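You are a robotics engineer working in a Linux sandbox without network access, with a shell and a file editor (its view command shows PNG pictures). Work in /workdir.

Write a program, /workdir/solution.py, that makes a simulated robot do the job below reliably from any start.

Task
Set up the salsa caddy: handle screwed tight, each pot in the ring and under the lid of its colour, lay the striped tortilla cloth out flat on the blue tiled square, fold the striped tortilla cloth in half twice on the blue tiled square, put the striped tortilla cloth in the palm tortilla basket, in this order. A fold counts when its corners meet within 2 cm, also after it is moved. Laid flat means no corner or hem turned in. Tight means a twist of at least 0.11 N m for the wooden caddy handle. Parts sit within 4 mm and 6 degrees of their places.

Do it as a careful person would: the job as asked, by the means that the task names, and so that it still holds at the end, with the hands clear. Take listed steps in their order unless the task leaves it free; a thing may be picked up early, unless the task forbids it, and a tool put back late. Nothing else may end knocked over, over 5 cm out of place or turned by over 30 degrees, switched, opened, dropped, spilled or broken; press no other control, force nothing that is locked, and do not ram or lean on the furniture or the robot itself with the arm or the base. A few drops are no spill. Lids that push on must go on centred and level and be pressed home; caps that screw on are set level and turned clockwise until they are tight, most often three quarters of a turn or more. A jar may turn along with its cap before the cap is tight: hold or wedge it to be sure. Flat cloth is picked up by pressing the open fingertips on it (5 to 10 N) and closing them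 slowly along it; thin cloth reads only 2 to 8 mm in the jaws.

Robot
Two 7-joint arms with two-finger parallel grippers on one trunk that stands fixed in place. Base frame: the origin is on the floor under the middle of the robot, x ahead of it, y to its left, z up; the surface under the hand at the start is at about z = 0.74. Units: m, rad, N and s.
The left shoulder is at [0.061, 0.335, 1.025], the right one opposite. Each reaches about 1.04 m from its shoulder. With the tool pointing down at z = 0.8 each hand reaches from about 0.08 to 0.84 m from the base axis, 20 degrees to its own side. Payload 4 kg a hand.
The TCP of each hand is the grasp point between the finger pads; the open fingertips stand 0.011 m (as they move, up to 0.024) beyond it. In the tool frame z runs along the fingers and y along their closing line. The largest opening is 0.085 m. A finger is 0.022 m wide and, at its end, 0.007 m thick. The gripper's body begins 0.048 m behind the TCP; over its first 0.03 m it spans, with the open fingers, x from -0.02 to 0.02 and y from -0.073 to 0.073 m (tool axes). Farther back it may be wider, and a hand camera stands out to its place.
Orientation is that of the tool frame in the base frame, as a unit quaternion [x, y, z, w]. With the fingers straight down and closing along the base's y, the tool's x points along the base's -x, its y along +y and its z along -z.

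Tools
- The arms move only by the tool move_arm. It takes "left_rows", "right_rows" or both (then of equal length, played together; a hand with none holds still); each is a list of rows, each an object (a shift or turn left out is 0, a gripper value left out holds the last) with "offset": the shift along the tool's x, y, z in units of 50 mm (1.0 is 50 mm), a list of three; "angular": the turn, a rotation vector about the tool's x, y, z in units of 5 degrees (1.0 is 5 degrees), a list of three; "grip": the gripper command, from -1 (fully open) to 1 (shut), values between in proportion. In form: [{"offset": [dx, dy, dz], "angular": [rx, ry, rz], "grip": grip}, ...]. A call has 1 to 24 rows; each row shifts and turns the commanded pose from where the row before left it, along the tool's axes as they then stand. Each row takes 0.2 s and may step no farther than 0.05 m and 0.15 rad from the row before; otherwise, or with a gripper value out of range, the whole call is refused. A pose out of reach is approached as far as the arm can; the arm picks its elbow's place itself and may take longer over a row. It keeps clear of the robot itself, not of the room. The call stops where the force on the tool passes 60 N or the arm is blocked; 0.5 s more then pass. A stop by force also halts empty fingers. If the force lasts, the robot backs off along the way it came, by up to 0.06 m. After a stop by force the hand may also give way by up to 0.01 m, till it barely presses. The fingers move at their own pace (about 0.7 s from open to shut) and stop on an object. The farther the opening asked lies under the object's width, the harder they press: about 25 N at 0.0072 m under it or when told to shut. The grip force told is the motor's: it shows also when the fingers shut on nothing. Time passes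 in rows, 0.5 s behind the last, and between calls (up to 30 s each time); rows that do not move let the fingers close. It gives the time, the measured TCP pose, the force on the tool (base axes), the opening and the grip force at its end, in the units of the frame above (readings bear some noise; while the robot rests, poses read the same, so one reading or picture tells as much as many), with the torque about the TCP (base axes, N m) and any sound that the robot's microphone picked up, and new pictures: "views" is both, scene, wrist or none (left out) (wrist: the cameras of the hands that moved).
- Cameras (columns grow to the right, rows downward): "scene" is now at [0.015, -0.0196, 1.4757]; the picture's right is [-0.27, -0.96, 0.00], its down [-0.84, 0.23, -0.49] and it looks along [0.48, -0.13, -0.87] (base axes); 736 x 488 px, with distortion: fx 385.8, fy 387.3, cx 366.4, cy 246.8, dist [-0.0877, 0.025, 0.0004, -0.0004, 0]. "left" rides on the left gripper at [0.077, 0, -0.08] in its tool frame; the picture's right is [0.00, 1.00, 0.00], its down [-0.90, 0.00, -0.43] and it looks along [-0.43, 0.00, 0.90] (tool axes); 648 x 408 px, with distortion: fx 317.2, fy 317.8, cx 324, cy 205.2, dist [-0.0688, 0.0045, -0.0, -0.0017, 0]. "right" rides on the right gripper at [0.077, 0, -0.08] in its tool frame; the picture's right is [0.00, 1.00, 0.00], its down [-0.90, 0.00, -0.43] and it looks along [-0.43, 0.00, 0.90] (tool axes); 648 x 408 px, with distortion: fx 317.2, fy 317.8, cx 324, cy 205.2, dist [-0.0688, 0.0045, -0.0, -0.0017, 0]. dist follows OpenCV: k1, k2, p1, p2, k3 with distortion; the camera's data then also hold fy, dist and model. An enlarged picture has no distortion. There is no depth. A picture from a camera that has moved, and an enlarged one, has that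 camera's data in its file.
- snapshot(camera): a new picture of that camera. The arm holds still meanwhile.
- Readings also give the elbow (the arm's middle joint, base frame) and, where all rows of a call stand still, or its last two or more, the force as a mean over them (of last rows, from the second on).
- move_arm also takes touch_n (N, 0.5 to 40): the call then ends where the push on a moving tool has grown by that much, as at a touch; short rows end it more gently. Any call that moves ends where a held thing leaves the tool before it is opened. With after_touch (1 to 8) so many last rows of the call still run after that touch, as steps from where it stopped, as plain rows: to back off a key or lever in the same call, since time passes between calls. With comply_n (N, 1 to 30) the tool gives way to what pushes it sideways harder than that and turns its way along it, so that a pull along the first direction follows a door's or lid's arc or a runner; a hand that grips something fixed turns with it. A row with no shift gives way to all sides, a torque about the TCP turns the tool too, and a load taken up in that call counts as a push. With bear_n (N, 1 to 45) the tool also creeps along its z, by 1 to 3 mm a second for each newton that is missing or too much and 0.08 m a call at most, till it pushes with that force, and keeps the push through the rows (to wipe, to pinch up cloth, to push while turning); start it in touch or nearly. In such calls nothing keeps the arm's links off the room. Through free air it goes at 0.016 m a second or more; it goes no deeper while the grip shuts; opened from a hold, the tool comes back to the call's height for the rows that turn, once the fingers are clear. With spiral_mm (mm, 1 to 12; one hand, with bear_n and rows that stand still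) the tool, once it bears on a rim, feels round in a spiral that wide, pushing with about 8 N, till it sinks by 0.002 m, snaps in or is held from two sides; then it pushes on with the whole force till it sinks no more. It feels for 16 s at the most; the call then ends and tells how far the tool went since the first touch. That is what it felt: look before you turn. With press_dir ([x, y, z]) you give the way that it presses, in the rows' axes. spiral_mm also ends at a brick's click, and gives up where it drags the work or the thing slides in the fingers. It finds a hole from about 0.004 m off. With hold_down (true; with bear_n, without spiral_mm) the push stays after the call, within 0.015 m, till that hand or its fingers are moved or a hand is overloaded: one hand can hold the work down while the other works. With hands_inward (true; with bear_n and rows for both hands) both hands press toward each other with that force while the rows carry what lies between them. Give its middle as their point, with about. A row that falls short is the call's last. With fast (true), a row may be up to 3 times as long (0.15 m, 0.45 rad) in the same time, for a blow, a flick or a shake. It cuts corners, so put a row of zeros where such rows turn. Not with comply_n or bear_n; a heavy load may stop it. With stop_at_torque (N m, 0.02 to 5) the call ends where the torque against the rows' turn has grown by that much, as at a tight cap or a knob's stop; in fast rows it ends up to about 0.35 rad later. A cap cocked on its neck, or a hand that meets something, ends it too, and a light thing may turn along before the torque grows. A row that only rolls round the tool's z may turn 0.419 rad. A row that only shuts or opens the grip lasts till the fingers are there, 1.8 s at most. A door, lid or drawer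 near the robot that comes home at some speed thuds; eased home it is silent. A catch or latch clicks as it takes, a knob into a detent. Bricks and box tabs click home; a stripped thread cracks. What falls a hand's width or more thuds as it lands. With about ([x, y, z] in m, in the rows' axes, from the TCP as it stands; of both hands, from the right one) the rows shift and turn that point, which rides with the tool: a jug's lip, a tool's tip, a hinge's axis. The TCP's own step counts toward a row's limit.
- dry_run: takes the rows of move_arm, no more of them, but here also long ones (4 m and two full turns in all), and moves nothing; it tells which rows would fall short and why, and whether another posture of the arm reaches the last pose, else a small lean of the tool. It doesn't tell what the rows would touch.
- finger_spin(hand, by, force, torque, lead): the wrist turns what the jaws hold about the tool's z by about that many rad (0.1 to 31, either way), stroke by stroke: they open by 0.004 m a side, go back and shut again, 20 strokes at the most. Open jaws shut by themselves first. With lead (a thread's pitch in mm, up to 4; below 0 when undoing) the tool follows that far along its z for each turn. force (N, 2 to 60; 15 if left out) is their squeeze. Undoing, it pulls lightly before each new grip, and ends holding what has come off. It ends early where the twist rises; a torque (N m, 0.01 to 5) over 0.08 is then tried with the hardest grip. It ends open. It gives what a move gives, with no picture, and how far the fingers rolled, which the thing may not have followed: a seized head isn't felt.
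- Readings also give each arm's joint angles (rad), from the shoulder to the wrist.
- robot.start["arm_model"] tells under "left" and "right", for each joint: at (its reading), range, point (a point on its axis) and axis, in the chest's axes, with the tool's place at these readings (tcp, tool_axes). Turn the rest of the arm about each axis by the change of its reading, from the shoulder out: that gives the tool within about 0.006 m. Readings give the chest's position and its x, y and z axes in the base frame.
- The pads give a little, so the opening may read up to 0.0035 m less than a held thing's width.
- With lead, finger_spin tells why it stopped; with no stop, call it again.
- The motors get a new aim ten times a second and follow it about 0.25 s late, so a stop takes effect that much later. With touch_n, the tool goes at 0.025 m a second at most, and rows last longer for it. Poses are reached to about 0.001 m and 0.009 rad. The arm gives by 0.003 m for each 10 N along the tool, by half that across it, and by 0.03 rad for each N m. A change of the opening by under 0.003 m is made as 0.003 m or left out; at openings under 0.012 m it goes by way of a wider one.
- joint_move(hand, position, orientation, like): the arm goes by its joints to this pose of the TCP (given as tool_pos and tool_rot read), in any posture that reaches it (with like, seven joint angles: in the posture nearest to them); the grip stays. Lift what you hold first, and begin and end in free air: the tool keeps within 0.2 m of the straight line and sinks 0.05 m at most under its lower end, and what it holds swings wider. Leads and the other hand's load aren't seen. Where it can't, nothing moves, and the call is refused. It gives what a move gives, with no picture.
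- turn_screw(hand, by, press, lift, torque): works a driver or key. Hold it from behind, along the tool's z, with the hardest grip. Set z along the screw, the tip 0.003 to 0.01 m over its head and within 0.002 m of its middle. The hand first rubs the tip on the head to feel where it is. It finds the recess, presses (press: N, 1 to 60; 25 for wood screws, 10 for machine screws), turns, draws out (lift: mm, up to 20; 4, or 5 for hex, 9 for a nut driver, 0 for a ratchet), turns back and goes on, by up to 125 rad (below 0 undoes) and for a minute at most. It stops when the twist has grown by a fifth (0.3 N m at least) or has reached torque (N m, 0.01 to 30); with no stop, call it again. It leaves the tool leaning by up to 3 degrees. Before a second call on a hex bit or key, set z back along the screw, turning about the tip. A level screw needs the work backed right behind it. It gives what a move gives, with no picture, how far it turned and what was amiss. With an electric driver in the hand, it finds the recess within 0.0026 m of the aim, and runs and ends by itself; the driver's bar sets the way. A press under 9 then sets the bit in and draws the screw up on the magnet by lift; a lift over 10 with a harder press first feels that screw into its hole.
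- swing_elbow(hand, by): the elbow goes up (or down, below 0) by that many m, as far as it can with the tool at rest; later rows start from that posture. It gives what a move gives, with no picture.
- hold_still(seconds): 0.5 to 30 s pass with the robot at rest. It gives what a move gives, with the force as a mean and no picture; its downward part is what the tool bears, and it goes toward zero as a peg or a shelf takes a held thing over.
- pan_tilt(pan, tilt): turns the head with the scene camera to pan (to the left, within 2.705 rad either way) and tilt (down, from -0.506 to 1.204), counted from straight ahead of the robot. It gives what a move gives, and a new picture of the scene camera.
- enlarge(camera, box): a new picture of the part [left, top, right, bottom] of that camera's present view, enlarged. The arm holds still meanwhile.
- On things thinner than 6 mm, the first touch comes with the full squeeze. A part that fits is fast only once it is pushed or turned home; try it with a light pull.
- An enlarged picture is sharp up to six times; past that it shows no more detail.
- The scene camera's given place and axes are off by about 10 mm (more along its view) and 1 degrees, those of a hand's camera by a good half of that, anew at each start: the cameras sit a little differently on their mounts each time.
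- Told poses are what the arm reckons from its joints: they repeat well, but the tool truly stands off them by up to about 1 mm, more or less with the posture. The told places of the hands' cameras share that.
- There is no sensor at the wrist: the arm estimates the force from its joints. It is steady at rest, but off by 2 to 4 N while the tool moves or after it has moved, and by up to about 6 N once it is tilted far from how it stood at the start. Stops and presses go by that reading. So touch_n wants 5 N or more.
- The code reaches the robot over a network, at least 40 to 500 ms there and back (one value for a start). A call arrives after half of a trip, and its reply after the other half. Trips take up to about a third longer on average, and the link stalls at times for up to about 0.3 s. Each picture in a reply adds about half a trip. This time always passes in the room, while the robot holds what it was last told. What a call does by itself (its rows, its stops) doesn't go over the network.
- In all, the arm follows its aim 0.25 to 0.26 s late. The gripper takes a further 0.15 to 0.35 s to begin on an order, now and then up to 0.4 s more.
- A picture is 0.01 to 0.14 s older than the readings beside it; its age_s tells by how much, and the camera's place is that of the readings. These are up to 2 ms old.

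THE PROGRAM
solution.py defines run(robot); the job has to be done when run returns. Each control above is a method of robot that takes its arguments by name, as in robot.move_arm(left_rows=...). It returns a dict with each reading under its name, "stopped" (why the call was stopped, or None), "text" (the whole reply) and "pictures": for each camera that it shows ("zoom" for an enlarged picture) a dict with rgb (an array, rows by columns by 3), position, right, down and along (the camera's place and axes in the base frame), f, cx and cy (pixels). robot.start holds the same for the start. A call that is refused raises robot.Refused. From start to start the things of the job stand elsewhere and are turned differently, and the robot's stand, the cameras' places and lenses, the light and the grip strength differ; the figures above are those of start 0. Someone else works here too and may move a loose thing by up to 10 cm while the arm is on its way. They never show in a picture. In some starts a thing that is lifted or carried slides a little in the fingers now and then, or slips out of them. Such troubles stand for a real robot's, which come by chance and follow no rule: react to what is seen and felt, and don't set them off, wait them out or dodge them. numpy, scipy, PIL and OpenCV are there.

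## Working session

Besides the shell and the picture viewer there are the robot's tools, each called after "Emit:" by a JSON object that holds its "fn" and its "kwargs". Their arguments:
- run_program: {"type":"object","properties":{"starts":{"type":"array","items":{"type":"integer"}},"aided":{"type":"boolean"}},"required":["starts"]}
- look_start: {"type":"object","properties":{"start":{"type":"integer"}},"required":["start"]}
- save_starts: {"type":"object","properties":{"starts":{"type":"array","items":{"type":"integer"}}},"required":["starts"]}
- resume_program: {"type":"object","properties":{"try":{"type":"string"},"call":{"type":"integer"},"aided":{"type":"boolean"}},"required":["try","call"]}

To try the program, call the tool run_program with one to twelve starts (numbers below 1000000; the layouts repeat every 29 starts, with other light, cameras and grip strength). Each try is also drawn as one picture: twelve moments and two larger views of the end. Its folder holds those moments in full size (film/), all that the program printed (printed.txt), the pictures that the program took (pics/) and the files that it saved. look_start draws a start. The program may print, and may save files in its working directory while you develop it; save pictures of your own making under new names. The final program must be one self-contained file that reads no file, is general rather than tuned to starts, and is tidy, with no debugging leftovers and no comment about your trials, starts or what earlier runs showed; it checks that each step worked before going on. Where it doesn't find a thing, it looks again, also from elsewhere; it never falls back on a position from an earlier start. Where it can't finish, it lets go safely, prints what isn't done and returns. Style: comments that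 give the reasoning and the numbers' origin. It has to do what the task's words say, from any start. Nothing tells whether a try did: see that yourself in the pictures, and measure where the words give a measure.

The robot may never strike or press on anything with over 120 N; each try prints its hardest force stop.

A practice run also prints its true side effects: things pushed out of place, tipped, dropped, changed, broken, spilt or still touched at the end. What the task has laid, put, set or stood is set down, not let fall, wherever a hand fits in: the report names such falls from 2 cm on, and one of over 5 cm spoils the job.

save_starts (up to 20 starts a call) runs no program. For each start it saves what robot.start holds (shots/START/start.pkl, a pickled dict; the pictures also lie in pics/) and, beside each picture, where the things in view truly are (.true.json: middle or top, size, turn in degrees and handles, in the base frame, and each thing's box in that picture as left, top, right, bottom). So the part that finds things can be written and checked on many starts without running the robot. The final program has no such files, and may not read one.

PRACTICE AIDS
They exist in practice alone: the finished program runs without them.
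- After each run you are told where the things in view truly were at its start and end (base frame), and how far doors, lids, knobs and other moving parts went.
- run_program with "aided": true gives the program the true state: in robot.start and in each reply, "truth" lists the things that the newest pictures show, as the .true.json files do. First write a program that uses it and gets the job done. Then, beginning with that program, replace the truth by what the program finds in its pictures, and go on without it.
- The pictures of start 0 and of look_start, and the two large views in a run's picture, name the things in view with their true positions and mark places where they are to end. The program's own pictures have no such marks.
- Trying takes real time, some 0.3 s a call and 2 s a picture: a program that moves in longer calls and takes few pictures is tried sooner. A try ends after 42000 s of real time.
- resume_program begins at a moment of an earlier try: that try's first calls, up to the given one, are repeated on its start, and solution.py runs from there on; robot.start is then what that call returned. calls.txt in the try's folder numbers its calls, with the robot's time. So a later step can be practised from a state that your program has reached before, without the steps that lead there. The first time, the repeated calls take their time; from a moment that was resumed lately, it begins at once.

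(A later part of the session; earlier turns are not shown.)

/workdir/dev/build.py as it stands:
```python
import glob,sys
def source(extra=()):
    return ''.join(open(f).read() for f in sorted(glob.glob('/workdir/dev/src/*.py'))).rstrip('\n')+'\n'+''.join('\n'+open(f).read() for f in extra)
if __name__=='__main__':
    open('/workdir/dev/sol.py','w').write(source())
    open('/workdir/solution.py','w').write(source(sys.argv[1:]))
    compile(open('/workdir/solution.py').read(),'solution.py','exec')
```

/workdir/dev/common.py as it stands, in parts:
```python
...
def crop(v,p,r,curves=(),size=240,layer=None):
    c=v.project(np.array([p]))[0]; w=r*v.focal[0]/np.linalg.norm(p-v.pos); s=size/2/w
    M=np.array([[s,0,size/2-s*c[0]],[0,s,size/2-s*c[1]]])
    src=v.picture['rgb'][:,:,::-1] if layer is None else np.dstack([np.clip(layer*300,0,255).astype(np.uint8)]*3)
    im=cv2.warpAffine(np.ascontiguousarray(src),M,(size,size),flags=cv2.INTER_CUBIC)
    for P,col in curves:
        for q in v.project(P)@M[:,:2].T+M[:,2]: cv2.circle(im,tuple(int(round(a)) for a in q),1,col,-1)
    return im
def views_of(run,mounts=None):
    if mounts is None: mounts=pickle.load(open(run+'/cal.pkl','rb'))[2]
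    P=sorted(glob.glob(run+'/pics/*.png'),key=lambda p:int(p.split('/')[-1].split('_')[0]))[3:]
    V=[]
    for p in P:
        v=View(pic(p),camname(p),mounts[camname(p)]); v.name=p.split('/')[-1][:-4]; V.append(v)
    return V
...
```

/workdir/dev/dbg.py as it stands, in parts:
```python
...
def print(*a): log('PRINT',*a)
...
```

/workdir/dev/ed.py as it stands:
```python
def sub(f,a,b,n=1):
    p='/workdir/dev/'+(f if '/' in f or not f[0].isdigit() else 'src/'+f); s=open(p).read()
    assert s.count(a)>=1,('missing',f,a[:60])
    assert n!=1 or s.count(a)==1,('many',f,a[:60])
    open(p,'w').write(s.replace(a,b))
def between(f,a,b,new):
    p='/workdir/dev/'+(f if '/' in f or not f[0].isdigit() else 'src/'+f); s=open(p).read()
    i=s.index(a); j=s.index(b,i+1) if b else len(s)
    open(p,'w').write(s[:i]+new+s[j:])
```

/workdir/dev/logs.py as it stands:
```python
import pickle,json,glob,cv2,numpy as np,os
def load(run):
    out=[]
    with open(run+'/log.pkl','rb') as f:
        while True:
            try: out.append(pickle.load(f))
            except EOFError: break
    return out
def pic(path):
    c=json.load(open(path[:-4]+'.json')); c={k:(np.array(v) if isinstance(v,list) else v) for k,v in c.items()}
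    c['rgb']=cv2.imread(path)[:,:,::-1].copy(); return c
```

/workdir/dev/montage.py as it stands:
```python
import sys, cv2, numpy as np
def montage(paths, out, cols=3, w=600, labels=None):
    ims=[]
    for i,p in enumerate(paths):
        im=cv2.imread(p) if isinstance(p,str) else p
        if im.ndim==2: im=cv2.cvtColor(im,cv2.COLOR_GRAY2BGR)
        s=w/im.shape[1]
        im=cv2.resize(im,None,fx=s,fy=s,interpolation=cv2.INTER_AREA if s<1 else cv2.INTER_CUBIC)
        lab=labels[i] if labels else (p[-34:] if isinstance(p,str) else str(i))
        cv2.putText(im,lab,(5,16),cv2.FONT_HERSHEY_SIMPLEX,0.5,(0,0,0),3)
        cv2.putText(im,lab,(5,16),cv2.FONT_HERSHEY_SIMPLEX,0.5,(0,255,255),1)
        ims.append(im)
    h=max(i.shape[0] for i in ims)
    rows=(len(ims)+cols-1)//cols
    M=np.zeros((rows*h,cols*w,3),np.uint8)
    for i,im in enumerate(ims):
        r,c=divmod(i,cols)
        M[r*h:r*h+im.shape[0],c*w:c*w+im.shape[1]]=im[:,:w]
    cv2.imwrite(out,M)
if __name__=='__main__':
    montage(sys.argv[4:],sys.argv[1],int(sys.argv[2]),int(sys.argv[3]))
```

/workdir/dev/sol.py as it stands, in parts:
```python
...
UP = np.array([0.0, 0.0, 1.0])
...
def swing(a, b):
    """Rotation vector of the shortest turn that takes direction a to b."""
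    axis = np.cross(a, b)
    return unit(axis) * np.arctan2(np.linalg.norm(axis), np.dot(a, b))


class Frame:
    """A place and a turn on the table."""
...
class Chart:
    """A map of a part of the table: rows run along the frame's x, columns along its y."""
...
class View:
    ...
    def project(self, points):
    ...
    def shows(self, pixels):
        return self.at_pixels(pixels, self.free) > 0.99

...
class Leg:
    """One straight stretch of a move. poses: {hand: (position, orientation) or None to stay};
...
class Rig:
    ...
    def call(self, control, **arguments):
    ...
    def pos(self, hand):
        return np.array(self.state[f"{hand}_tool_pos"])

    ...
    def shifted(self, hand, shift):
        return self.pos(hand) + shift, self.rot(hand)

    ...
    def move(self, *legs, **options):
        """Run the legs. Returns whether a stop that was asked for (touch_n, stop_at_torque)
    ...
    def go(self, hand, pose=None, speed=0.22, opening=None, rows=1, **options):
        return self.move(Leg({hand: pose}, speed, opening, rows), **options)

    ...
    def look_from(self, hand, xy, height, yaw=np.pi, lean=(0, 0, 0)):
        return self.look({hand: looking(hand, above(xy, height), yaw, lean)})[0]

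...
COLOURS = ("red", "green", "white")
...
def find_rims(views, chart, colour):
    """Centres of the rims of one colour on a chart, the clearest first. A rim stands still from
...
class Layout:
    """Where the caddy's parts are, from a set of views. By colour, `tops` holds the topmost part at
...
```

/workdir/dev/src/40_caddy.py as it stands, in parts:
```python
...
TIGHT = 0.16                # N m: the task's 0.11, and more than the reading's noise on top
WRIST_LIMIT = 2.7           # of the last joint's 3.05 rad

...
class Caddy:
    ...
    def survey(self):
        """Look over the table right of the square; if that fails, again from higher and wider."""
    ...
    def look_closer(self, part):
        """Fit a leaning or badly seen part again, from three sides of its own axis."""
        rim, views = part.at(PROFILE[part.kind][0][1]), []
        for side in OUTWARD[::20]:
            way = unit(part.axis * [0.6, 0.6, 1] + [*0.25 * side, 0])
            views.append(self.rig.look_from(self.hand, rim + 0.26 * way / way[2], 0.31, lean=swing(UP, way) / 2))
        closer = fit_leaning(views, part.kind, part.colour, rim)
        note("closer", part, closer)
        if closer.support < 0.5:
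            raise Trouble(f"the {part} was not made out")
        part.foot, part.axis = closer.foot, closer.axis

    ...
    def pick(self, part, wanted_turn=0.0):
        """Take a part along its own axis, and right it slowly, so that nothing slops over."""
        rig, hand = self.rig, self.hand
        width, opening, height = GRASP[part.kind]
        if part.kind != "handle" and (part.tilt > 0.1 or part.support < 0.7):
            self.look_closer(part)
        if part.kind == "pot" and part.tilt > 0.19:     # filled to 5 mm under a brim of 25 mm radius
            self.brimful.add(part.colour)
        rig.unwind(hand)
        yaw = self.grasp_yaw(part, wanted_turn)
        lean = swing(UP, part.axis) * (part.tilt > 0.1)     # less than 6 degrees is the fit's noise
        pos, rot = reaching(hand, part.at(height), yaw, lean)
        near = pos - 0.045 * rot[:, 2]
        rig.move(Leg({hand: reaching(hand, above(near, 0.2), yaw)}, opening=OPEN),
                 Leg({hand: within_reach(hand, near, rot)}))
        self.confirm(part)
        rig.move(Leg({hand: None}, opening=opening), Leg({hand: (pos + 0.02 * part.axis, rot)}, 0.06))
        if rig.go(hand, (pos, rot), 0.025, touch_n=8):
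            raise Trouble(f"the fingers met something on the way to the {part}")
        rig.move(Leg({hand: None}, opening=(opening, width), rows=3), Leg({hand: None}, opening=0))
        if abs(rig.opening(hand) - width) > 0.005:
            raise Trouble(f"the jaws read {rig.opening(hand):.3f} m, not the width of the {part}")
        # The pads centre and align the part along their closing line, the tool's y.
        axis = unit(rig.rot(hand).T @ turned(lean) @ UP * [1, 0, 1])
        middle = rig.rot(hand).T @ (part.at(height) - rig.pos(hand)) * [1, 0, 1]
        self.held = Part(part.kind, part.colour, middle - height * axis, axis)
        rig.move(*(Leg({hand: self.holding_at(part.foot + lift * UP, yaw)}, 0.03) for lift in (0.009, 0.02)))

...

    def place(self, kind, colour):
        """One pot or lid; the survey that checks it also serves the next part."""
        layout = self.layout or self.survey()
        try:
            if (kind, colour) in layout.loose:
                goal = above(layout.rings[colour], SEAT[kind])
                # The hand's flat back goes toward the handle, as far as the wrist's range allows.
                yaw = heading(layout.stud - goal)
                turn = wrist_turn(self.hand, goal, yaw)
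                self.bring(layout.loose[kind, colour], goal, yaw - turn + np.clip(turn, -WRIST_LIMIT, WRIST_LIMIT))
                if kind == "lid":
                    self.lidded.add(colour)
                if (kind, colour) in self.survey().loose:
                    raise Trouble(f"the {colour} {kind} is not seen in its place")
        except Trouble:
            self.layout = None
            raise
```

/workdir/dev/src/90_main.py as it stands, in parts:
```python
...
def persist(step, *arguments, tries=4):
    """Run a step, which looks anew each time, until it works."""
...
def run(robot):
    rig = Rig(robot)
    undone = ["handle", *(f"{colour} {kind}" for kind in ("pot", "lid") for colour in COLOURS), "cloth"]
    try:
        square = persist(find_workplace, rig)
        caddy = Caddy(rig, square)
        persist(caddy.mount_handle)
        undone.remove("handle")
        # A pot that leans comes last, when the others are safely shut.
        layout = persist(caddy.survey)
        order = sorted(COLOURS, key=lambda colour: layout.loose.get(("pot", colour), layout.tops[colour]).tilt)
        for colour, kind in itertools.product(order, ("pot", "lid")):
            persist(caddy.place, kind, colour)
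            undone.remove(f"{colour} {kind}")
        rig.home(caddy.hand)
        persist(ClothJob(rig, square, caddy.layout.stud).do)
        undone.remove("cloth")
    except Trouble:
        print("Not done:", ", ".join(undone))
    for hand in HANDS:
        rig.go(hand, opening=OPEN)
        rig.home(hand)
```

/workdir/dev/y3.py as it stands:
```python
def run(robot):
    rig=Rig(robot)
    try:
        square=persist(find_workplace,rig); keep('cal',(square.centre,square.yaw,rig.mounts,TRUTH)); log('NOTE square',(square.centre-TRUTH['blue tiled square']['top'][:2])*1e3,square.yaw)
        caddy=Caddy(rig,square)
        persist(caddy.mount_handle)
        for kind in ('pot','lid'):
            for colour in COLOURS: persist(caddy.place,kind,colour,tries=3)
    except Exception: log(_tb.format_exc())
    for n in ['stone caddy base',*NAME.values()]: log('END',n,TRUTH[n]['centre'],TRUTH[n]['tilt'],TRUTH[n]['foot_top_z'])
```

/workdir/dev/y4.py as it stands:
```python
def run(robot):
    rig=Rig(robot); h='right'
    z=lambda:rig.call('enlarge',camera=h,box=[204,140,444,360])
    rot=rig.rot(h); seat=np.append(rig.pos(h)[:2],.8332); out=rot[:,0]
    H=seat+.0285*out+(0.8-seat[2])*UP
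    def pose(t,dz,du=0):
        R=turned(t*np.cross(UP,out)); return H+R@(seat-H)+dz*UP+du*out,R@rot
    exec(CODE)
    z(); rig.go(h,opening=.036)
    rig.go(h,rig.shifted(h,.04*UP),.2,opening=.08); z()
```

```bash
cd /workdir/dev; sed -n '146,151p;163,180p' ../runs/028_start82/out.txt | cut -c1-250; cat > t.py <<'E'
from common import *
V=views_of('/workdir/runs/028_start82')
p=np.array([0.274,-0.446,0.775])
i=[k for k,v in enumerate(V) if v.camera=='right']
print(len(V))
S=[v for v in V[40:] if v.shows(v.project(p[None])).all()][:12]
montage([crop(v,p,0.06,size=250) for v in S],'../view/a.png',6,250,[v.name+str(v.pos.round(2)) for v in S])
E
python3 t.py
```

```text
  #123 move_arm t=352.5 real=433  r[11] p=[0.2215, -0.4447, 0.9514] F=[1.3, 2.6, 0.1] Mz=-0.08 o=0.0851 g=0.1 q7=-0.243 e=[-0.142, -0.517, 1.343]  
  #124 snapshot right
  #125 move_arm t=356.8 real=437  r[4] p=[0.1427, -0.4016, 0.9619] F=[0.5, 0.1, 0.9] Mz=0.06 o=0.0851 g=0.1 q7=0.731 e=[-0.1189, -0.234, 1.3929]  ["right hand out of reach, approached as far as the arm can: row 3 (row 3: the arm would meet the robot'
  #126 move_arm t=358.2 real=438  r[1] p=[0.1428, -0.4014, 0.9617] F=[0.3, 0.1, 0.9] Mz=0.06 o=0.0723 g=0.0 q7=0.728 e=[-0.1181, -0.235, 1.3938]  
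  #127 move_arm t=359.9 real=440  r[5] p=[0.1426, -0.4013, 0.9399] F=[-0.6, 0.7, 1.1] Mz=0.04 o=0.0723 g=0.2 q7=0.62 e=[-0.0519, -0.274, 1.426]  
PRINT place: a pose was out of reach
  #139 snapshot right
NOTE layout stud [-0.3  0.8] red pot s1.00 t1/0 e[ 0.2  0.6 -0.5] | 0.74 | 0.99 H 0.95 loose rl1.00 gl0.84 gp0.60 wl1.00 wp0.97
  #140 move_arm t=384.9 real=471  r[8] p=[0.3315, -0.3901, 0.9708] F=[-0.9, 0.3, 0.4] Mz=-0.06 o=0.0851 g=0.1 q7=0.049 e=[0.062, -0.336, 1.446]  
  #141 snapshot right
  #142 move_arm t=387.5 real=474  r[3] p=[0.2383, -0.3374, 0.958] F=[-0.2, 0.9, 0.3] Mz=0.01 o=0.0851 g=0.0 q7=-0.319 e=[-0.0911, -0.315, 1.4169]  
  #143 snapshot right
  #144 move_arm t=389.6 real=476  r[3] p=[0.2363, -0.4452, 0.956] F=[1.1, 0.0, 0.2] Mz=0.01 o=0.0851 g=0.1 q7=0.555 e=[-0.0641, -0.329, 1.4268]  
  #145 snapshot right
NOTE closer green pot s0.60 t29/24 e[-8.8 -5.3 -6.4] green pot s0.66 t20/24 e[ -8.2   4.5 -10.6]
  #146 move_arm t=394.5 real=482  r[14] p=[0.279, -0.4594, 0.816] F=[-0.6, -0.5, 1.2] Mz=0.08 o=0.0851 g=0.0 q7=2.443 e=[0.276, -0.4009, 1.3788]  
  #147 snapshot right
NOTE stands green pot s0.60 t20/24 e[ -8.2   4.5 -10.6] 0.4213 0.0011
  #148 move_arm t=396.9 real=484  r[4] p=[0.2734, -0.4523, 0.794] F=[0.3, 0.3, 0.5] Mz=0.13 o=0.0723 g=0.0 q7=2.487 e=[0.288, -0.412, 1.3689]  
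  #149 move_arm t=398.6 real=494 {'touch_n': 8} r[5] p=[0.2699, -0.4465, 0.7749] F=[1.1, -0.1, 4.2] Mz=0.1 o=0.0729 g=0.9 q7=2.522 e=[0.2989, -0.422, 1.359]  
  #150 move_arm t=400.9 real=522  r[4] p=[0.27, -0.4473, 0.7763] F=[0.6, -0.7, 5.3] Mz=-0.09 o=0.064 g=27.1 q7=2.515 e=[0.2979, -0.4203, 1.3601]  
  #151 move_arm t=402.7 real=540  r[1] p=[0.2698, -0.4473, 0.7764] F=[-0.5, -0.4, -0.5] Mz=-0.08 o=0.0729 g=0.1 q7=2.515 e=[0.2969, -0.4198, 1.36]  
  #152 move_arm t=405.1 real=564  r[8] p=[0.2703, -0.4481, 0.9379] F=[-0.3, -1.7, -1.1] Mz=0.0 o=0.0729 g=0.0 q7=1.831 e=[0.056, -0.336, 1.446]  
PRINT place: the jaws read 0.064 m, not the width of the green pot
75
```

View /workdir/view/a.png

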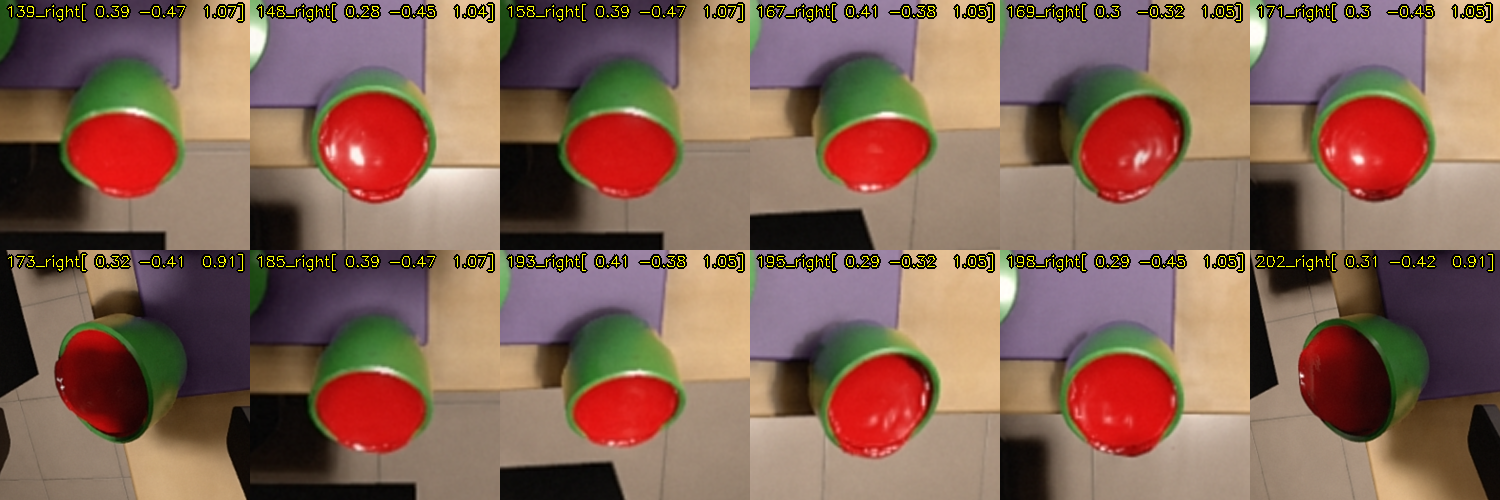

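```bash
cd /workdir/dev; python3 - <<'E'
from ed import *
f='src/40_caddy.py'
sub(f,'''            views.append(self.rig.look_from(self.hand, rim + 0.26 * way / way[2], 0.31, lean=swing(UP, way) / 2))
''','''            x, y, _ = rim + 0.26 * way / way[2]     # nearer than x = 0.29 the arm meets the trunk
            views.append(self.rig.look_from(self.hand, (max(x, 0.29), y), 0.31, lean=swing(UP, way) / 2))
''')
sub(f,'part.tilt > 0.19:     # filled to 5 mm under a brim of 25 mm radius','part.tilt > BRIM_TILT:')
sub(f,'WRIST_LIMIT = 2.7 ','BRIM_TILT = 0.19            # pots are filled to 5 mm under a brim of 25 mm radius\nWRIST_LIMIT = 2.7 ')
sub(f,'''    def place(self, kind, colour):''','''    def order(self):
        """The colours in the order of work. Pots that lean on the board's edge come last, when the
        others are safely shut; among them the steepest, which is nearest to running over, is first."""
        layout = self.survey()
        tilts = {colour: layout.loose.get(("pot", colour), layout.tops[colour]).tilt for colour in COLOURS}
        return sorted(COLOURS, key=lambda colour: (tilts[colour] > BRIM_TILT, -tilts[colour]))

    def place(self, kind, colour):''')
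between('src/90_main.py','        # A pot that leans comes last','            persist(caddy.place','''        for colour, kind in itertools.product(persist(caddy.order), ("pot", "lid")):
''')
sub('y3.py','''        for kind in ('pot','lid'):
            for colour in COLOURS: persist''','''        for colour in persist(caddy.order):
            for kind in ('pot','lid'): persist''')
E
python3 build.py dbg.py y3.py
```

```text
(no output)
```

Emit:
{"fn": "run_program", "kwargs": {"starts": [66,73,82,85,86], "aided": true}}

```text
start 66: the program ran to its end; ended at 643 s after 257 calls; force stops 0; side effects: none; picture: runs/050_start66/film.png
truly, at the start (base frame, m): stone caddy base middle [0.637, -0.367, 0.756], turned -7.0 degrees; red salsa pot middle [0.423, -0.16, 0.766], turned 4.0 degrees; red pot lid middle [0.299, -0.345, 0.763], turned 1.0 degrees; green salsa pot middle [0.415, -0.289, 0.769], turned -90.0 degrees; green pot lid middle [0.327, -0.442, 0.763], turned 98.0 degrees; white cream pot middle [0.415, -0.367, 0.769], turned -90.0 degrees; white pot lid middle [0.335, -0.166, 0.761], turned -10.0 degrees; wooden caddy handle middle [0.405, -0.445, 0.81], turned -90.0 degrees; striped tortilla cloth middle [0.662, 0.361, 0.757], its own corners [[0.783, 0.338, 0.747], [0.729, 0.413, 0.741], [0.598, 0.288, 0.741], [0.707, 0.346, 0.761]], 24% lying open; blue tiled square top [0.465, 0.03, 0.74], turned 90.0 degrees; tortilla basket top [0.374, 0.336, 0.745], turned -92.0 degrees; purple prep board middle [0.375, -0.325, 0.744], turned -90.0 degrees; palm tortilla basket middle [0.374, 0.336, 0.76], turned -92.0 degrees; caddy leaflet middle [0.851, 0.068, 0.873], turned -84.0 degrees
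truly, at the end (base frame, m): stone caddy base middle [0.637, -0.367, 0.756], turned -7.0 degrees; red salsa pot middle [0.423, -0.16, 0.766], turned 4.0 degrees; red pot lid middle [0.299, -0.345, 0.763], turned 1.0 degrees; green salsa pot middle [0.578, -0.392, 0.779], turned -129.0 degrees; green pot lid middle [0.579, -0.391, 0.809], turned 89.0 degrees; white cream pot middle [0.687, -0.406, 0.779], turned -92.0 degrees; white pot lid middle [0.335, -0.166, 0.761], turned -10.0 degrees; wooden caddy handle middle [0.637, -0.367, 0.82], turned -70.0 degrees; striped tortilla cloth middle [0.662, 0.361, 0.757], its own corners [[0.783, 0.338, 0.747], [0.729, 0.413, 0.741], [0.598, 0.288, 0.741], [0.707, 0.346, 0.761]], 24% lying open; blue tiled square top [0.465, 0.03, 0.74], turned 90.0 degrees; tortilla basket top [0.374, 0.336, 0.745], turned -92.0 degrees; purple prep board middle [0.375, -0.325, 0.744], turned -90.0 degrees; palm tortilla basket middle [0.374, 0.336, 0.76], turned -92.0 degrees

start 73: the program ran to its end; ended at 629 s after 304 calls; force stops 0; side effects: none; picture: runs/050_start73/film.png
truly, at the start (base frame, m): stone caddy base middle [0.682, -0.219, 0.756], turned 92.0 degrees; red salsa pot middle [0.512, -0.182, 0.769], turned 33.0 degrees; red pot lid middle [0.4, -0.283, 0.763], turned -90.0 degrees; green salsa pot middle [0.424, -0.478, 0.766], turned -69.0 degrees; green pot lid middle [0.429, -0.378, 0.763], turned 33.0 degrees; white cream pot middle [0.518, -0.352, 0.769], turned -88.0 degrees; white pot lid middle [0.424, -0.155, 0.761], turned 86.0 degrees; wooden caddy handle middle [0.511, -0.43, 0.81], turned -88.0 degrees; striped tortilla cloth middle [0.757, 0.376, 0.755], its own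 corners [[0.886, 0.349, 0.75], [0.825, 0.409, 0.746], [0.709, 0.391, 0.744], [0.762, 0.28, 0.745]], 25% lying open; blue tiled square top [0.565, 0.03, 0.74], turned 90.0 degrees; tortilla basket top [0.481, 0.357, 0.745], turned -85.0 degrees; purple prep board middle [0.477, -0.311, 0.744], turned -88.0 degrees; palm tortilla basket middle [0.481, 0.357, 0.76], turned -85.0 degrees
truly, at the end (base frame, m): stone caddy base middle [0.682, -0.263, 0.756], turned 92.0 degrees; red salsa pot middle [0.618, -0.266, 0.779], turned 50.0 degrees; red pot lid middle [0.618, -0.266, 0.809], turned -63.0 degrees; green salsa pot middle [0.717, -0.317, 0.779], turned -48.0 degrees; green pot lid middle [0.717, -0.318, 0.809], turned 41.0 degrees; white cream pot middle [0.712, -0.207, 0.779], turned -75.0 degrees; white pot lid middle [0.71, -0.207, 0.809], turned 60.0 degrees; wooden caddy handle middle [0.682, -0.263, 0.82], turned -61.0 degrees; striped tortilla cloth middle [0.757, 0.376, 0.755], its own corners [[0.886, 0.349, 0.75], [0.825, 0.409, 0.746], [0.709, 0.391, 0.744], [0.762, 0.28, 0.745]], 25% lying open; blue tiled square top [0.565, 0.03, 0.74], turned 90.0 degrees; tortilla basket top [0.481, 0.357, 0.745], turned -85.0 degrees; palm tortilla basket middle [0.481, 0.357, 0.76], turned -85.0 degrees; purple prep board middle [0.477, -0.311, 0.744], turned -88.0 degrees; caddy leaflet middle [0.949, -0.012, 0.873], turned -91.0 degrees

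start 82: the program ran to its end; ended at 558 s after 230 calls; force stops 0; side effects: spilled 6 ml or g; something was spilt; picture: runs/050_start82/film.png
truly, at the start (base frame, m): stone caddy base middle [0.603, -0.377, 0.756], turned -107.0 degrees; red salsa pot middle [0.461, -0.173, 0.765], turned 123.0 degrees; red pot lid middle [0.323, -0.286, 0.763], turned -90.0 degrees; green salsa pot middle [0.274, -0.446, 0.767], turned -101.0 degrees; green pot lid middle [0.322, -0.364, 0.763], turned -90.0 degrees; white cream pot middle [0.402, -0.364, 0.769], turned -90.0 degrees; white pot lid middle [0.323, -0.208, 0.763], turned -90.0 degrees; wooden caddy handle middle [0.392, -0.442, 0.81], turned -90.0 degrees; striped tortilla cloth middle [0.651, 0.43, 0.758], its own corners [[0.774, 0.419, 0.741], [0.714, 0.461, 0.747], [0.612, 0.415, 0.741], [0.701, 0.395, 0.767]], 20% lying open; blue tiled square top [0.465, 0.03, 0.74], turned 90.0 degrees; tortilla basket top [0.385, 0.345, 0.745], turned -89.0 degrees; palm tortilla basket middle [0.385, 0.345, 0.76], turned -89.0 degrees; purple prep board middle [0.362, -0.322, 0.744], turned -90.0 degrees; caddy leaflet middle [0.848, 0.004, 0.873], turned -97.0 degrees
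truly, at the end (base frame, m): stone caddy base middle [0.603, -0.377, 0.756], turned -107.0 degrees; red salsa pot middle [0.461, -0.173, 0.765], turned 123.0 degrees; red pot lid middle [0.323, -0.286, 0.763], turned -90.0 degrees; green salsa pot middle [0.275, -0.443, 0.768], turned -102.0 degrees; green pot lid middle [0.322, -0.364, 0.763], turned -90.0 degrees; white cream pot middle [0.557, -0.421, 0.779], turned -94.0 degrees; white pot lid middle [0.558, -0.421, 0.809], turned -127.0 degrees; wooden caddy handle middle [0.603, -0.377, 0.82], turned -72.0 degrees; striped tortilla cloth middle [0.651, 0.43, 0.758], its own corners [[0.774, 0.419, 0.741], [0.714, 0.461, 0.747], [0.612, 0.415, 0.741], [0.701, 0.395, 0.767]], 20% lying open; blue tiled square top [0.465, 0.03, 0.74], turned 90.0 degrees; tortilla basket top [0.385, 0.345, 0.745], turned -89.0 degrees; purple prep board middle [0.363, -0.322, 0.744], turned -90.0 degrees; palm tortilla basket middle [0.385, 0.345, 0.76], turned -89.0 degrees

start 85: the program ran to its end; ended at 669 s after 252 calls; force stops 0; side effects: none; picture: runs/050_start85/film.png
truly, at the start (base frame, m): stone caddy base middle [0.68, -0.072, 0.756], turned 96.0 degrees; red salsa pot middle [0.515, -0.111, 0.769], turned -90.0 degrees; red pot lid middle [0.42, -0.361, 0.763], turned -171.0 degrees; green salsa pot middle [0.515, -0.189, 0.769], turned -90.0 degrees; green pot lid middle [0.435, -0.267, 0.763], turned -90.0 degrees; white cream pot middle [0.566, -0.276, 0.766], turned 142.0 degrees; white pot lid middle [0.424, -0.057, 0.759], turned -80.0 degrees; wooden caddy handle middle [0.505, -0.345, 0.81], turned -90.0 degrees; striped tortilla cloth middle [0.807, 0.51, 0.759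], its own corners [[0.893, 0.436, 0.745], [0.862, 0.518, 0.741], [0.799, 0.525, 0.777], [0.853, 0.456, 0.788]], 20% lying open; blue tiled square top [0.565, 0.13, 0.74], turned 90.0 degrees; tortilla basket top [0.497, 0.453, 0.745], turned -94.0 degrees; purple prep board middle [0.475, -0.225, 0.744], turned -90.0 degrees; palm tortilla basket middle [0.497, 0.453, 0.76], turned -94.0 degrees; caddy leaflet middle [0.929, -0.037, 0.873], turned -94.0 degrees
truly, at the end (base frame, m): stone caddy base middle [0.68, -0.116, 0.756], turned 96.0 degrees; red salsa pot middle [0.617, -0.123, 0.779], turned -67.0 degrees; red pot lid middle [0.617, -0.123, 0.809], turned -118.0 degrees; green salsa pot middle [0.718, -0.169, 0.779], turned -93.0 degrees; green pot lid middle [0.717, -0.168, 0.809], turned -85.0 degrees; white cream pot middle [0.707, -0.058, 0.779], turned 163.0 degrees; white pot lid middle [0.707, -0.056, 0.809], turned -91.0 degrees; wooden caddy handle middle [0.68, -0.116, 0.82], turned -58.0 degrees; striped tortilla cloth middle [0.807, 0.51, 0.759], its own corners [[0.893, 0.436, 0.745], [0.862, 0.518, 0.741], [0.799, 0.525, 0.777], [0.853, 0.456, 0.788]], 20% lying open; blue tiled square top [0.565, 0.13, 0.74], turned 90.0 degrees; tortilla basket top [0.497, 0.453, 0.745], turned -94.0 degrees; palm tortilla basket middle [0.497, 0.453, 0.76], turned -94.0 degrees; caddy leaflet middle [0.929, -0.037, 0.873], turned -94.0 degrees; purple prep board middle [0.475, -0.225, 0.744], turned -90.0 degrees

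start 86: the program ran to its end; ended at 573 s after 249 calls; force stops 0; side effects: something was spilt; picture: runs/050_start86/film.png
truly, at the start (base frame, m): stone caddy base middle [0.635, -0.27, 0.756], turned -90.0 degrees; red salsa pot middle [0.493, -0.187, 0.769], turned 5.0 degrees; red pot lid middle [0.353, -0.262, 0.763], turned -70.0 degrees; green salsa pot middle [0.465, -0.289, 0.769], turned -90.0 degrees; green pot lid middle [0.375, -0.348, 0.763], turned -81.0 degrees; white cream pot middle [0.389, -0.489, 0.766], turned -104.0 degrees; white pot lid middle [0.372, -0.092, 0.755], turned 37.0 degrees; wooden caddy handle middle [0.455, -0.445, 0.81], turned -90.0 degrees; striped tortilla cloth middle [0.684, 0.353, 0.757], its own corners [[0.802, 0.329, 0.757], [0.739, 0.41, 0.741], [0.652, 0.328, 0.763], [0.719, 0.293, 0.741]], 22% lying open; blue tiled square top [0.515, 0.03, 0.74], turned 90.0 degrees; tortilla basket top [0.449, 0.354, 0.745], turned -87.0 degrees; purple prep board middle [0.425, -0.325, 0.744], turned -90.0 degrees; palm tortilla basket middle [0.449, 0.354, 0.76], turned -87.0 degrees
truly, at the end (base frame, m): stone caddy base middle [0.635, -0.27, 0.756], turned -90.0 degrees; red salsa pot middle [0.699, -0.27, 0.779], turned -8.0 degrees; red pot lid middle [0.698, -0.271, 0.809], turned -78.0 degrees; green salsa pot middle [0.603, -0.214, 0.779], turned -84.0 degrees; green pot lid middle [0.602, -0.214, 0.809], turned -68.0 degrees; white cream pot middle [0.603, -0.325, 0.779], turned -75.0 degrees; white pot lid middle [0.592, -0.324, 0.807], turned 133.0 degrees; wooden caddy handle middle [0.635, -0.27, 0.82], turned -67.0 degrees; striped tortilla cloth middle [0.684, 0.353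, 0.757], its own corners [[0.802, 0.329, 0.757], [0.739, 0.41, 0.741], [0.652, 0.328, 0.763], [0.719, 0.293, 0.741]], 22% lying open; blue tiled square top [0.515, 0.03, 0.74], turned 90.0 degrees; tortilla basket top [0.449, 0.354, 0.745], turned -87.0 degrees; palm tortilla basket middle [0.449, 0.354, 0.76], turned -87.0 degrees; purple prep board middle [0.425, -0.325, 0.744], turned -90.0 degrees; caddy leaflet middle [0.916, 0.047, 0.873], turned -86.0 degrees
```

```bash
cd /workdir/dev; for s in 66 73 82 85 86; do echo == $s; grep -n "PRINT\|closer\|NOTE seat" ../runs/050_start$s/out.txt | cut -c1-150; done
```

```text
== 66
55:NOTE seat brown handle (0, 0) 0.0056
111:NOTE seat green pot (0, 0) -0.0008
140:NOTE seat green lid (0, 0) -0.0002
171:NOTE seat white pot (0, 0) -0.0001
209:PRINT place: a pose was out of reach
246:PRINT place: a pose was out of reach
283:PRINT place: a pose was out of reach
297:    self.look_closer(part)
299:  File "solution.py", line 791, in look_closer
== 73
55:NOTE seat brown handle (0, 0) 0.0165
59:NOTE seat brown handle [0.0018 0.    ] 0.0159
63:NOTE seat brown handle [0.0009 0.0016] 0.0074
119:NOTE seat white pot (0, 0) 0.0006
141:NOTE closer white lid s0.97 t18/19 e[-1.3  0.2  1.8] white lid s1.00 t18/19 e[-1.2  0.1  1.8]
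154:PRINT place: stopped in row 7 (right hand): the held thing left the tool; the commanded pose is now the measured one
174:NOTE closer white lid s0.99 t14/15 e[-0.4 -0.1  1.7] white lid s0.99 t14/15 e[-0.1  0.3  2.2]
180:PRINT place: the white lid is no longer where it was seen
208:NOTE seat white lid (0, 0) 0.002
236:NOTE seat red pot (0, 0) -0.0003
266:NOTE seat red lid (0, 0) 0.0013
288:NOTE closer green pot s0.99 t16/15 e[-0.2  0.   0.1] green pot s0.99 t17/15 e[-0.1  0.1 -1.3]
302:NOTE seat green pot (0, 0) -0.0008
333:NOTE seat green lid (0, 0) -0.0006
== 82
55:NOTE seat brown handle (0, 0) 0.0048
110:NOTE seat white pot (0, 0) 0.0
139:NOTE seat white lid (0, 0) -0.0032
163:NOTE closer green pot s0.79 t20/24 e[-1.1  0.6  0.5] green pot s0.86 t21/24 e[-1.6  0.5 -1. ]
179:NOTE seat green pot (0, 0) 0.0055
183:NOTE seat green pot [0.0018 0.    ] 0.0063
187:NOTE seat green pot [0.0009 0.0016] 0.0065
191:NOTE seat green pot [-0.0009  0.0016] 0.0075
195:NOTE seat green pot [-0.0018  0.    ] 0.0044
199:NOTE seat green pot [-0.0009 -0.0016] 0.0045
203:NOTE seat green pot [ 0.0009 -0.0016] 0.0047
210:PRINT place: the green pot did not go into its seat
230:NOTE closer green pot s0.67 t24/29 e[ -9.9  -4.1 -13.7] green pot s0.68 t31/29 e[-8.5 -6.7 -9.9]
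238:PRINT place: the green pot is no longer where it was seen
258:NOTE closer green pot s0.65 t24/29 e[-10.1  -2.7 -12.9] green pot s0.68 t28/29 e[ -8.8  -5.2 -10.9]
266:PRINT place: the green pot is no longer where it was seen
== 85
55:NOTE seat brown handle (0, 0) 0.0066
111:NOTE seat green pot (0, 0) 0.0001
140:NOTE seat green lid (0, 0) 0.0001
169:NOTE seat red pot (0, 0) 0.0009
198:NOTE seat red lid (0, 0) 0.0012
220:NOTE closer white pot s0.99 t18/18 e[ 0.3 -0.8  1.1] white pot s1.00 t18/18 e[ 0.2 -1.2  1.2]
234:NOTE seat white pot (0, 0) 0.0009
256:NOTE closer white lid s0.97 t10/13 e[ 0.4 -0.2  2.2] white lid s0.95 t9/13 e[ 0.1 -0.4  2.9]
272:NOTE seat white lid (0, 0) 0.0
== 86
55:NOTE seat brown handle (0, 0) 0.0044
110:NOTE seat green pot (0, 0) -0.0008
139:NOTE seat green lid (0, 0) 0.002
169:NOTE seat red pot (0, 0) -0.0004
199:NOTE seat red lid (0, 0) -0.0
221:NOTE closer white pot s0.86 t15/16 e[-0.5 -0.4 -0.1] white pot s0.92 t15/16 e[-0.2 -0.7 -0.3]
237:NOTE seat white pot (0, 0) 0.0005
266:NOTE seat white lid (0, 0) 0.0
```

```bash
cd /workdir/dev; sed -n '186,209p' ../runs/050_start66/out.txt | cut -c1-330; sed -n '164,179p' ../runs/050_start82/out.txt | cut -c1-130; tail -24 ../runs/050_start86/out.txt | grep -v snapshot | cut -c1-180 | sed -n '1,3p;9,20p'; cat > t.py <<'E'
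from common import *
V=views_of('/workdir/runs/050_start86')
p=np.array([0.603,-0.325,0.8])
S=[v for v in V[-14:] if v.shows(v.project(p[None])).all()][-6:]
ims=[crop(v,p,0.07,size=250) for v in S]; L=[v.name for v in S]
V=views_of('/workdir/runs/050_start82')
montage(ims,'../view/a.png',6,250,L)
for n,name,r in load('/workdir/runs/050_start82') if 0 else []: pass
E
python3 t.py; cat logs.py
```

```text
  #166 joint_move t=480.6 real=555 {'hand': 'right'} r[0] p=[0.4608, -0.4003, 1.0496] F=[-0.2, 1.6, 0.4] Mz=0.07 o=0.085 g=0.1 q7=0.173 e=[0.1578, -0.3529, 1.4328]  
  #167 move_arm t=484.3 real=558  r[10] p=[0.5102, 0.0291, 1.0649] F=[0.5, -0.5, 0.2] Mz=0.0 o=0.085 g=0.0 q7=-0.855 e=[0.2269, -0.206, 1.391]  
  #168 snapshot right
  #169 move_arm t=486.8 real=561  r[5] p=[0.309, 0.0294, 1.0636] F=[0.2, 0.2, 0.9] Mz=-0.09 o=0.085 g=0.1 q7=-1.244 e=[0.121, -0.257, 1.4351]  
  #170 snapshot right
  #171 move_arm t=490.0 real=564  r[5] p=[0.36, -0.1682, 1.063] F=[0.1, -0.7, 0.9] Mz=0.06 o=0.085 g=0.0 q7=-0.677 e=[0.0411, -0.349, 1.445]  
  #172 snapshot right
  #173 move_arm t=492.6 real=567  r[5] p=[0.2898, -0.3698, 1.0637] F=[0.2, 1.6, 0.1] Mz=0.09 o=0.085 g=0.0 q7=-0.117 e=[-0.0959, -0.4089, 1.4079]  
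  #174 snapshot right
  #175 move_arm t=495.6 real=570  r[5] p=[0.3623, -0.5707, 1.0639] F=[0.3, 0.9, 1.5] Mz=0.02 o=0.085 g=0.1 q7=0.586 e=[0.019, -0.4211, 1.4341]  
  #176 snapshot right
  #177 move_arm t=499.0 real=574  r[5] p=[0.55, -0.5211, 1.0638] F=[-0.1, 0.4, -0.5] Mz=0.02 o=0.085 g=0.1 q7=0.051 e=[0.1609, -0.511, 1.3912]  
  #178 snapshot right
  #179 move_arm t=501.4 real=576  r[4] p=[0.5696, -0.3499, 1.0638] F=[0.1, -1.2, -0.7] Mz=-0.01 o=0.085 g=0.1 q7=-0.318 e=[0.1981, -0.4438, 1.4061]  
  #180 snapshot right
  #181 move_arm t=503.6 real=579  r[4] p=[0.5491, -0.1901, 1.0628] F=[0.2, -0.3, 0.8] Mz=0.02 o=0.085 g=0.2 q7=-0.675 e=[0.227, -0.3802, 1.4079]  
  #182 snapshot right
NOTE layout stud [-0.4 -0.3] 0.77 | green lid s0.98 t1/0 e[-0.7  0.3  0.1] | white pot s0.95 t1/0 e[-0.1 -0.9  0.2] H 0.33 loose rl0.95 rp0.89 wl0.98
  #183 move_arm t=509.7 real=588  r[6] p=[0.3403, -0.1297, 0.9614] F=[0.0, 0.0, 1.0] Mz=0.0 o=0.085 g=0.0 q7=-1.159 e=[0.1829, -0.3481, 1.4269]  
  #184 snapshot right
  #185 move_arm t=511.9 real=591  r[3] p=[0.2882, -0.1004, 0.9569] F=[0.3, -1.8, 1.3] Mz=0.19 o=0.085 g=0.1 q7=-1.785 e=[0.2671, -0.3359, 1.3911]  ['right hand out of reach, approached as far as the arm can: row 2 (row 2: joint 1 at its end (1 is at the shoulder); short by 0.007 m and 0.017 rad)']
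  #186 move_arm t=513.8 real=592  r[1] p=[0.2885, -0.1007, 0.957] F=[0.5, -1.6, 1.4] Mz=0.17 o=0.0359 g=0.0 q7=-1.784 e=[0.267, -0.3351, 1.391]  
  #187 move_arm t=515.8 real=594  r[6] p=[0.2886, -0.1002, 0.9393] F=[-0.6, 1.4, 2.1] Mz=-0.18 o=0.0359 g=0.0 q7=-1.635 e=[0.3189, -0.3971, 1.3499]  
PRINT place: a pose was out of reach
  #146 move_arm t=405.4 real=556  r[1] p=[0.2517, -0.493, 0.9804] F=[-0.2, 1.4, -0.1] Mz=-0.09 o=0.0848 g=0.1 q7=0.246 e=[-0.175, 
  #147 joint_move t=409.0 real=559 {'hand': 'right'} r[0] p=[0.4605, -0.3999, 1.0501] F=[-1.0, -0.8, -0.4] Mz=0.07 o=0.0848 g=0.1 
  #148 move_arm t=412.6 real=563  r[14] p=[0.2639, -0.453, 0.8278] F=[0.7, -0.6, -0.3] Mz=0.07 o=0.0848 g=0.1 q7=2.347 e=[0.16, -0
  #149 snapshot right
NOTE stands green pot s0.79 t21/24 e[-1.6  0.5 -1. ] 0.3687 0.0007
  #150 move_arm t=415.0 real=570  r[4] p=[0.2584, -0.4447, 0.8024] F=[0.5, -1.7, 0.3] Mz=0.09 o=0.0719 g=0.1 q7=2.414 e=[0.179, -0
  #151 move_arm t=416.7 real=598 {'touch_n': 8} r[5] p=[0.266, -0.4458, 0.7837] F=[0.1, 1.3, 0.7] Mz=0.01 o=0.0719 g=0.0 q7=2.44 e
  #152 move_arm t=418.5 real=614  r[4] p=[0.2661, -0.4458, 0.7839] F=[0.4, 1.2, 0.8] Mz=0.01 o=0.0601 g=25.7 q7=2.44 e=[0.1958, -0
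  #153 move_arm t=420.6 real=646  r[7] p=[0.2796, -0.4455, 0.8067] F=[-1.1, -1.0, -0.6] Mz=0.02 o=0.0601 g=26.1 q7=2.225 e=[0.1979
  #154 move_arm t=426.2 real=695  r[24] p=[0.4349, -0.2726, 0.8277] F=[0.2, -0.3, -0.6] Mz=0.04 o=0.0601 g=25.8 q7=1.665 e=[0.2571
  #155 move_arm t=430.4 real=721  r[17] p=[0.587, -0.3147, 0.8268] F=[-0.4, 0.2, -1.4] Mz=0.03 o=0.0601 g=26.0 q7=1.918 e=[0.3469,
  #156 snapshot right
NOTE base 16 18
  #157 move_arm t=432.1 real=739  r[2] p=[0.587, -0.3151, 0.8167] F=[-0.1, 0.5, 0.2] Mz=0.11 o=0.0601 g=26.1 q7=1.937 e=[0.3519, -
  #158 move_arm t=434.3 real=780 {'touch_n': 6} r[9] p=[0.5877, -0.3157, 0.8037] F=[-0.6, -1.0, 2.1] Mz=0.03 o=0.0597 g=25.3 q7=1.
NOTE seat green pot (0, 0) 0.0055
  #235 move_arm t=551.3 real=843  r[6] p=[0.6024, -0.3248, 0.941] F=[-1.3, 1.1, 0.0] Mz=0.15 o=0.0368 g=0.0 q7=-1.625 e=[0.3261, -0.1908, 1.32]  ['heard: thud']
  #236 move_arm t=552.1 real=853  r[1] p=[0.6028, -0.3252, 0.9797] F=[-0.5, 1.3, -0.7] Mz=0.14 o=0.0364 g=0.0 q7=-1.658 e=[0.318, -0.1988, 1.3299]  
  #237 joint_move t=558.2 real=859 {'hand': 'right'} r[0] p=[0.4604, -0.3997, 1.0509] F=[-1.7, -0.1, -0.1] Mz=0.0 o=0.0364 g=0.1 q7=0.183 e=[0.158, -0.3501, 1.433]  
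  #248 move_arm t=573.0 real=880  r[4] p=[0.5793, -0.1317, 0.9738] F=[-1.9, -1.0, 0.7] Mz=0.16 o=0.0848 g=0.0 q7=-0.344 e=[0.2279, -0.2239, 1.3961]  
NOTE layout stud [-1.6 -0.4] red lid s0.85 t1/0 e[-1.  -0.6  1.1] | green lid s0.74 t2/0 e[-0.9  0.4  0.4] | white lid s0.63 t3/127 e[10.5 -1.8  0.5] H 0.40 loose
END stone caddy base [0.635, -0.27, 0.756] 0 [0.74, 0.772]
END red salsa pot [0.699, -0.27, 0.779] 0 [0.758, 0.8]
END green salsa pot [0.603, -0.214, 0.779] 0 [0.758, 0.8]
END white cream pot [0.603, -0.325, 0.779] 0 [0.758, 0.8]
END red pot lid [0.698, -0.271, 0.809] 0 [0.794, 0.824]
END green pot lid [0.602, -0.214, 0.809] 0 [0.794, 0.824]
END white pot lid [0.592, -0.324, 0.807] 127 [0.766, 0.849]
END wooden caddy handle [0.635, -0.27, 0.82] 0 [0.758, 0.882]
import pickle,json,glob,cv2,numpy as np,os
def load(run):
    out=[]
    with open(run+'/log.pkl','rb') as f:
        while True:
            try: out.append(pickle.load(f))
            except EOFError: break
    return out
def pic(path):
    c=json.load(open(path[:-4]+'.json')); c={k:(np.array(v) if isinstance(v,list) else v) for k,v in c.items()}
    c['rgb']=cv2.imread(path)[:,:,::-1].copy(); return c
```

View /workdir/view/a.png

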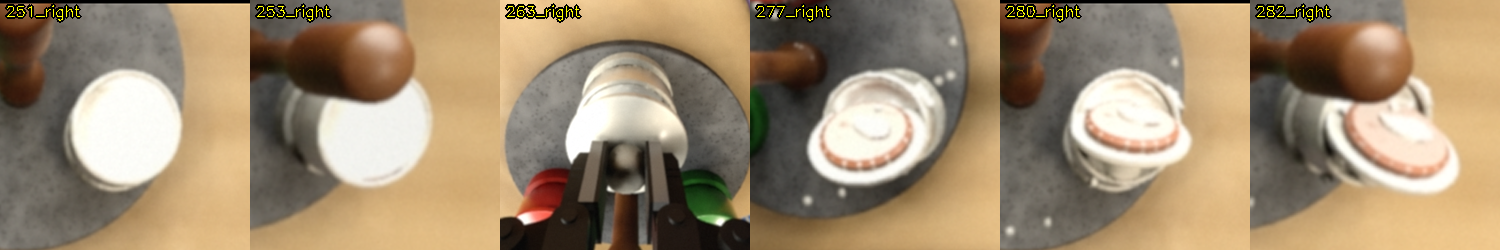

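```bash
cd /workdir/dev; grep -B3 "NOTE seat white lid" ../runs/050_start86/out.txt | cut -c1-100; cat > c0.py <<'E'
CODE='''
rig.move(Leg({h:rig.shifted(h,-.010*UP)},.02),Leg({h:rig.shifted(h,-.0162*UP)},.003)); z(); rig.go(h,opening=.036); rig.call('hold_still',seconds=2)
'''
E
python3 build.py dbg.py c0.py y4.py; cat > t.py <<'E'
from common import *
run='/workdir/runs/050_start66'
V=views_of(run); c,y,m,T=pickle.load(open(run+'/cal.pkl','rb')); sq=Frame(c,y)
k=[i for i,v in enumerate(V) if v.pos[2]>1.15 and i>20][0]
print([v.name for v in V[k-6:k]])
ch=Chart(sq,(-0.26,0.34),(-0.68,0.12),0.0025)
try: Layout(V[k-6:k],ch,{'green'})
except Trouble as e: print(e)
for col in COLOURS: print(col,find_rims(V[k-6:k],ch,col))
E
python3 t.py
```

```text
NOTE base 23 23
  #232 move_arm t=546.1 real=765  r[1] p=[0.6024, -0.3249, 0.8519] F=[-0.4, -1.1, -0.3] Mz=0.15 o=0.
  #233 move_arm t=547.9 real=769  r[6] p=[0.6024, -0.3249, 0.8382] F=[-0.9, 0.3, -2.3] Mz=0.26 o=0.0
NOTE seat white lid (0, 0) 0.0
['184_right', '186_right', '188_right', '190_right', '192_right', '194_right']
the white pot was not seen
red [array([ 0.3  , -0.345,  0.756]), array([ 0.423, -0.158,  0.78 ]), array([ 0.645, -0.305,  0.772])]
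green [array([ 0.578, -0.39 ,  0.804])]
white [array([ 0.335, -0.168,  0.756]), array([ 0.693, -0.408,  0.78 ]), array([ 0.7  , -0.458,  0.748])]
```

Emit:
{"fn": "resume_program", "kwargs": {"try": "050_start86", "call": 232}}

```text
start 86: the program ran to its end; ended at 557 s after 8 calls; force stops 0; side effects: spilled 7 ml or g; something was spilt; picture: runs/051_start86/film.png
truly, at the start (base frame, m): stone caddy base middle [0.635, -0.27, 0.756], turned -90.0 degrees; red salsa pot middle [0.493, -0.187, 0.769], turned 5.0 degrees; red pot lid middle [0.353, -0.262, 0.763], turned -70.0 degrees; green salsa pot middle [0.465, -0.289, 0.769], turned -90.0 degrees; green pot lid middle [0.375, -0.348, 0.763], turned -81.0 degrees; white cream pot middle [0.389, -0.489, 0.766], turned -104.0 degrees; white pot lid middle [0.372, -0.092, 0.755], turned 37.0 degrees; wooden caddy handle middle [0.455, -0.445, 0.81], turned -90.0 degrees; striped tortilla cloth middle [0.684, 0.353, 0.757], its own corners [[0.802, 0.329, 0.757], [0.739, 0.41, 0.741], [0.652, 0.328, 0.763], [0.719, 0.293, 0.741]], 22% lying open; blue tiled square top [0.515, 0.03, 0.74], turned 90.0 degrees; tortilla basket top [0.449, 0.354, 0.745], turned -87.0 degrees; purple prep board middle [0.425, -0.325, 0.744], turned -90.0 degrees; palm tortilla basket middle [0.449, 0.354, 0.76], turned -87.0 degrees
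truly, at the end (base frame, m): stone caddy base middle [0.635, -0.27, 0.756], turned -90.0 degrees; red salsa pot middle [0.699, -0.27, 0.779], turned -8.0 degrees; red pot lid middle [0.698, -0.271, 0.809], turned -78.0 degrees; green salsa pot middle [0.603, -0.214, 0.779], turned -84.0 degrees; green pot lid middle [0.602, -0.214, 0.809], turned -68.0 degrees; white cream pot middle [0.603, -0.325, 0.779], turned -77.0 degrees; white pot lid middle [0.603, -0.325, 0.809], turned 6.0 degrees; wooden caddy handle middle [0.635, -0.27, 0.82], turned -67.0 degrees; striped tortilla cloth middle [0.684, 0.353, 0.757], its own corners [[0.802, 0.329, 0.757], [0.739, 0.41, 0.741], [0.652, 0.328, 0.763], [0.719, 0.293, 0.741]], 22% lying open; blue tiled square top [0.515, 0.03, 0.74], turned 90.0 degrees; tortilla basket top [0.449, 0.354, 0.745], turned -87.0 degrees; purple prep board middle [0.425, -0.325, 0.744], turned -90.0 degrees; palm tortilla basket middle [0.449, 0.354, 0.76], turned -87.0 degrees
```

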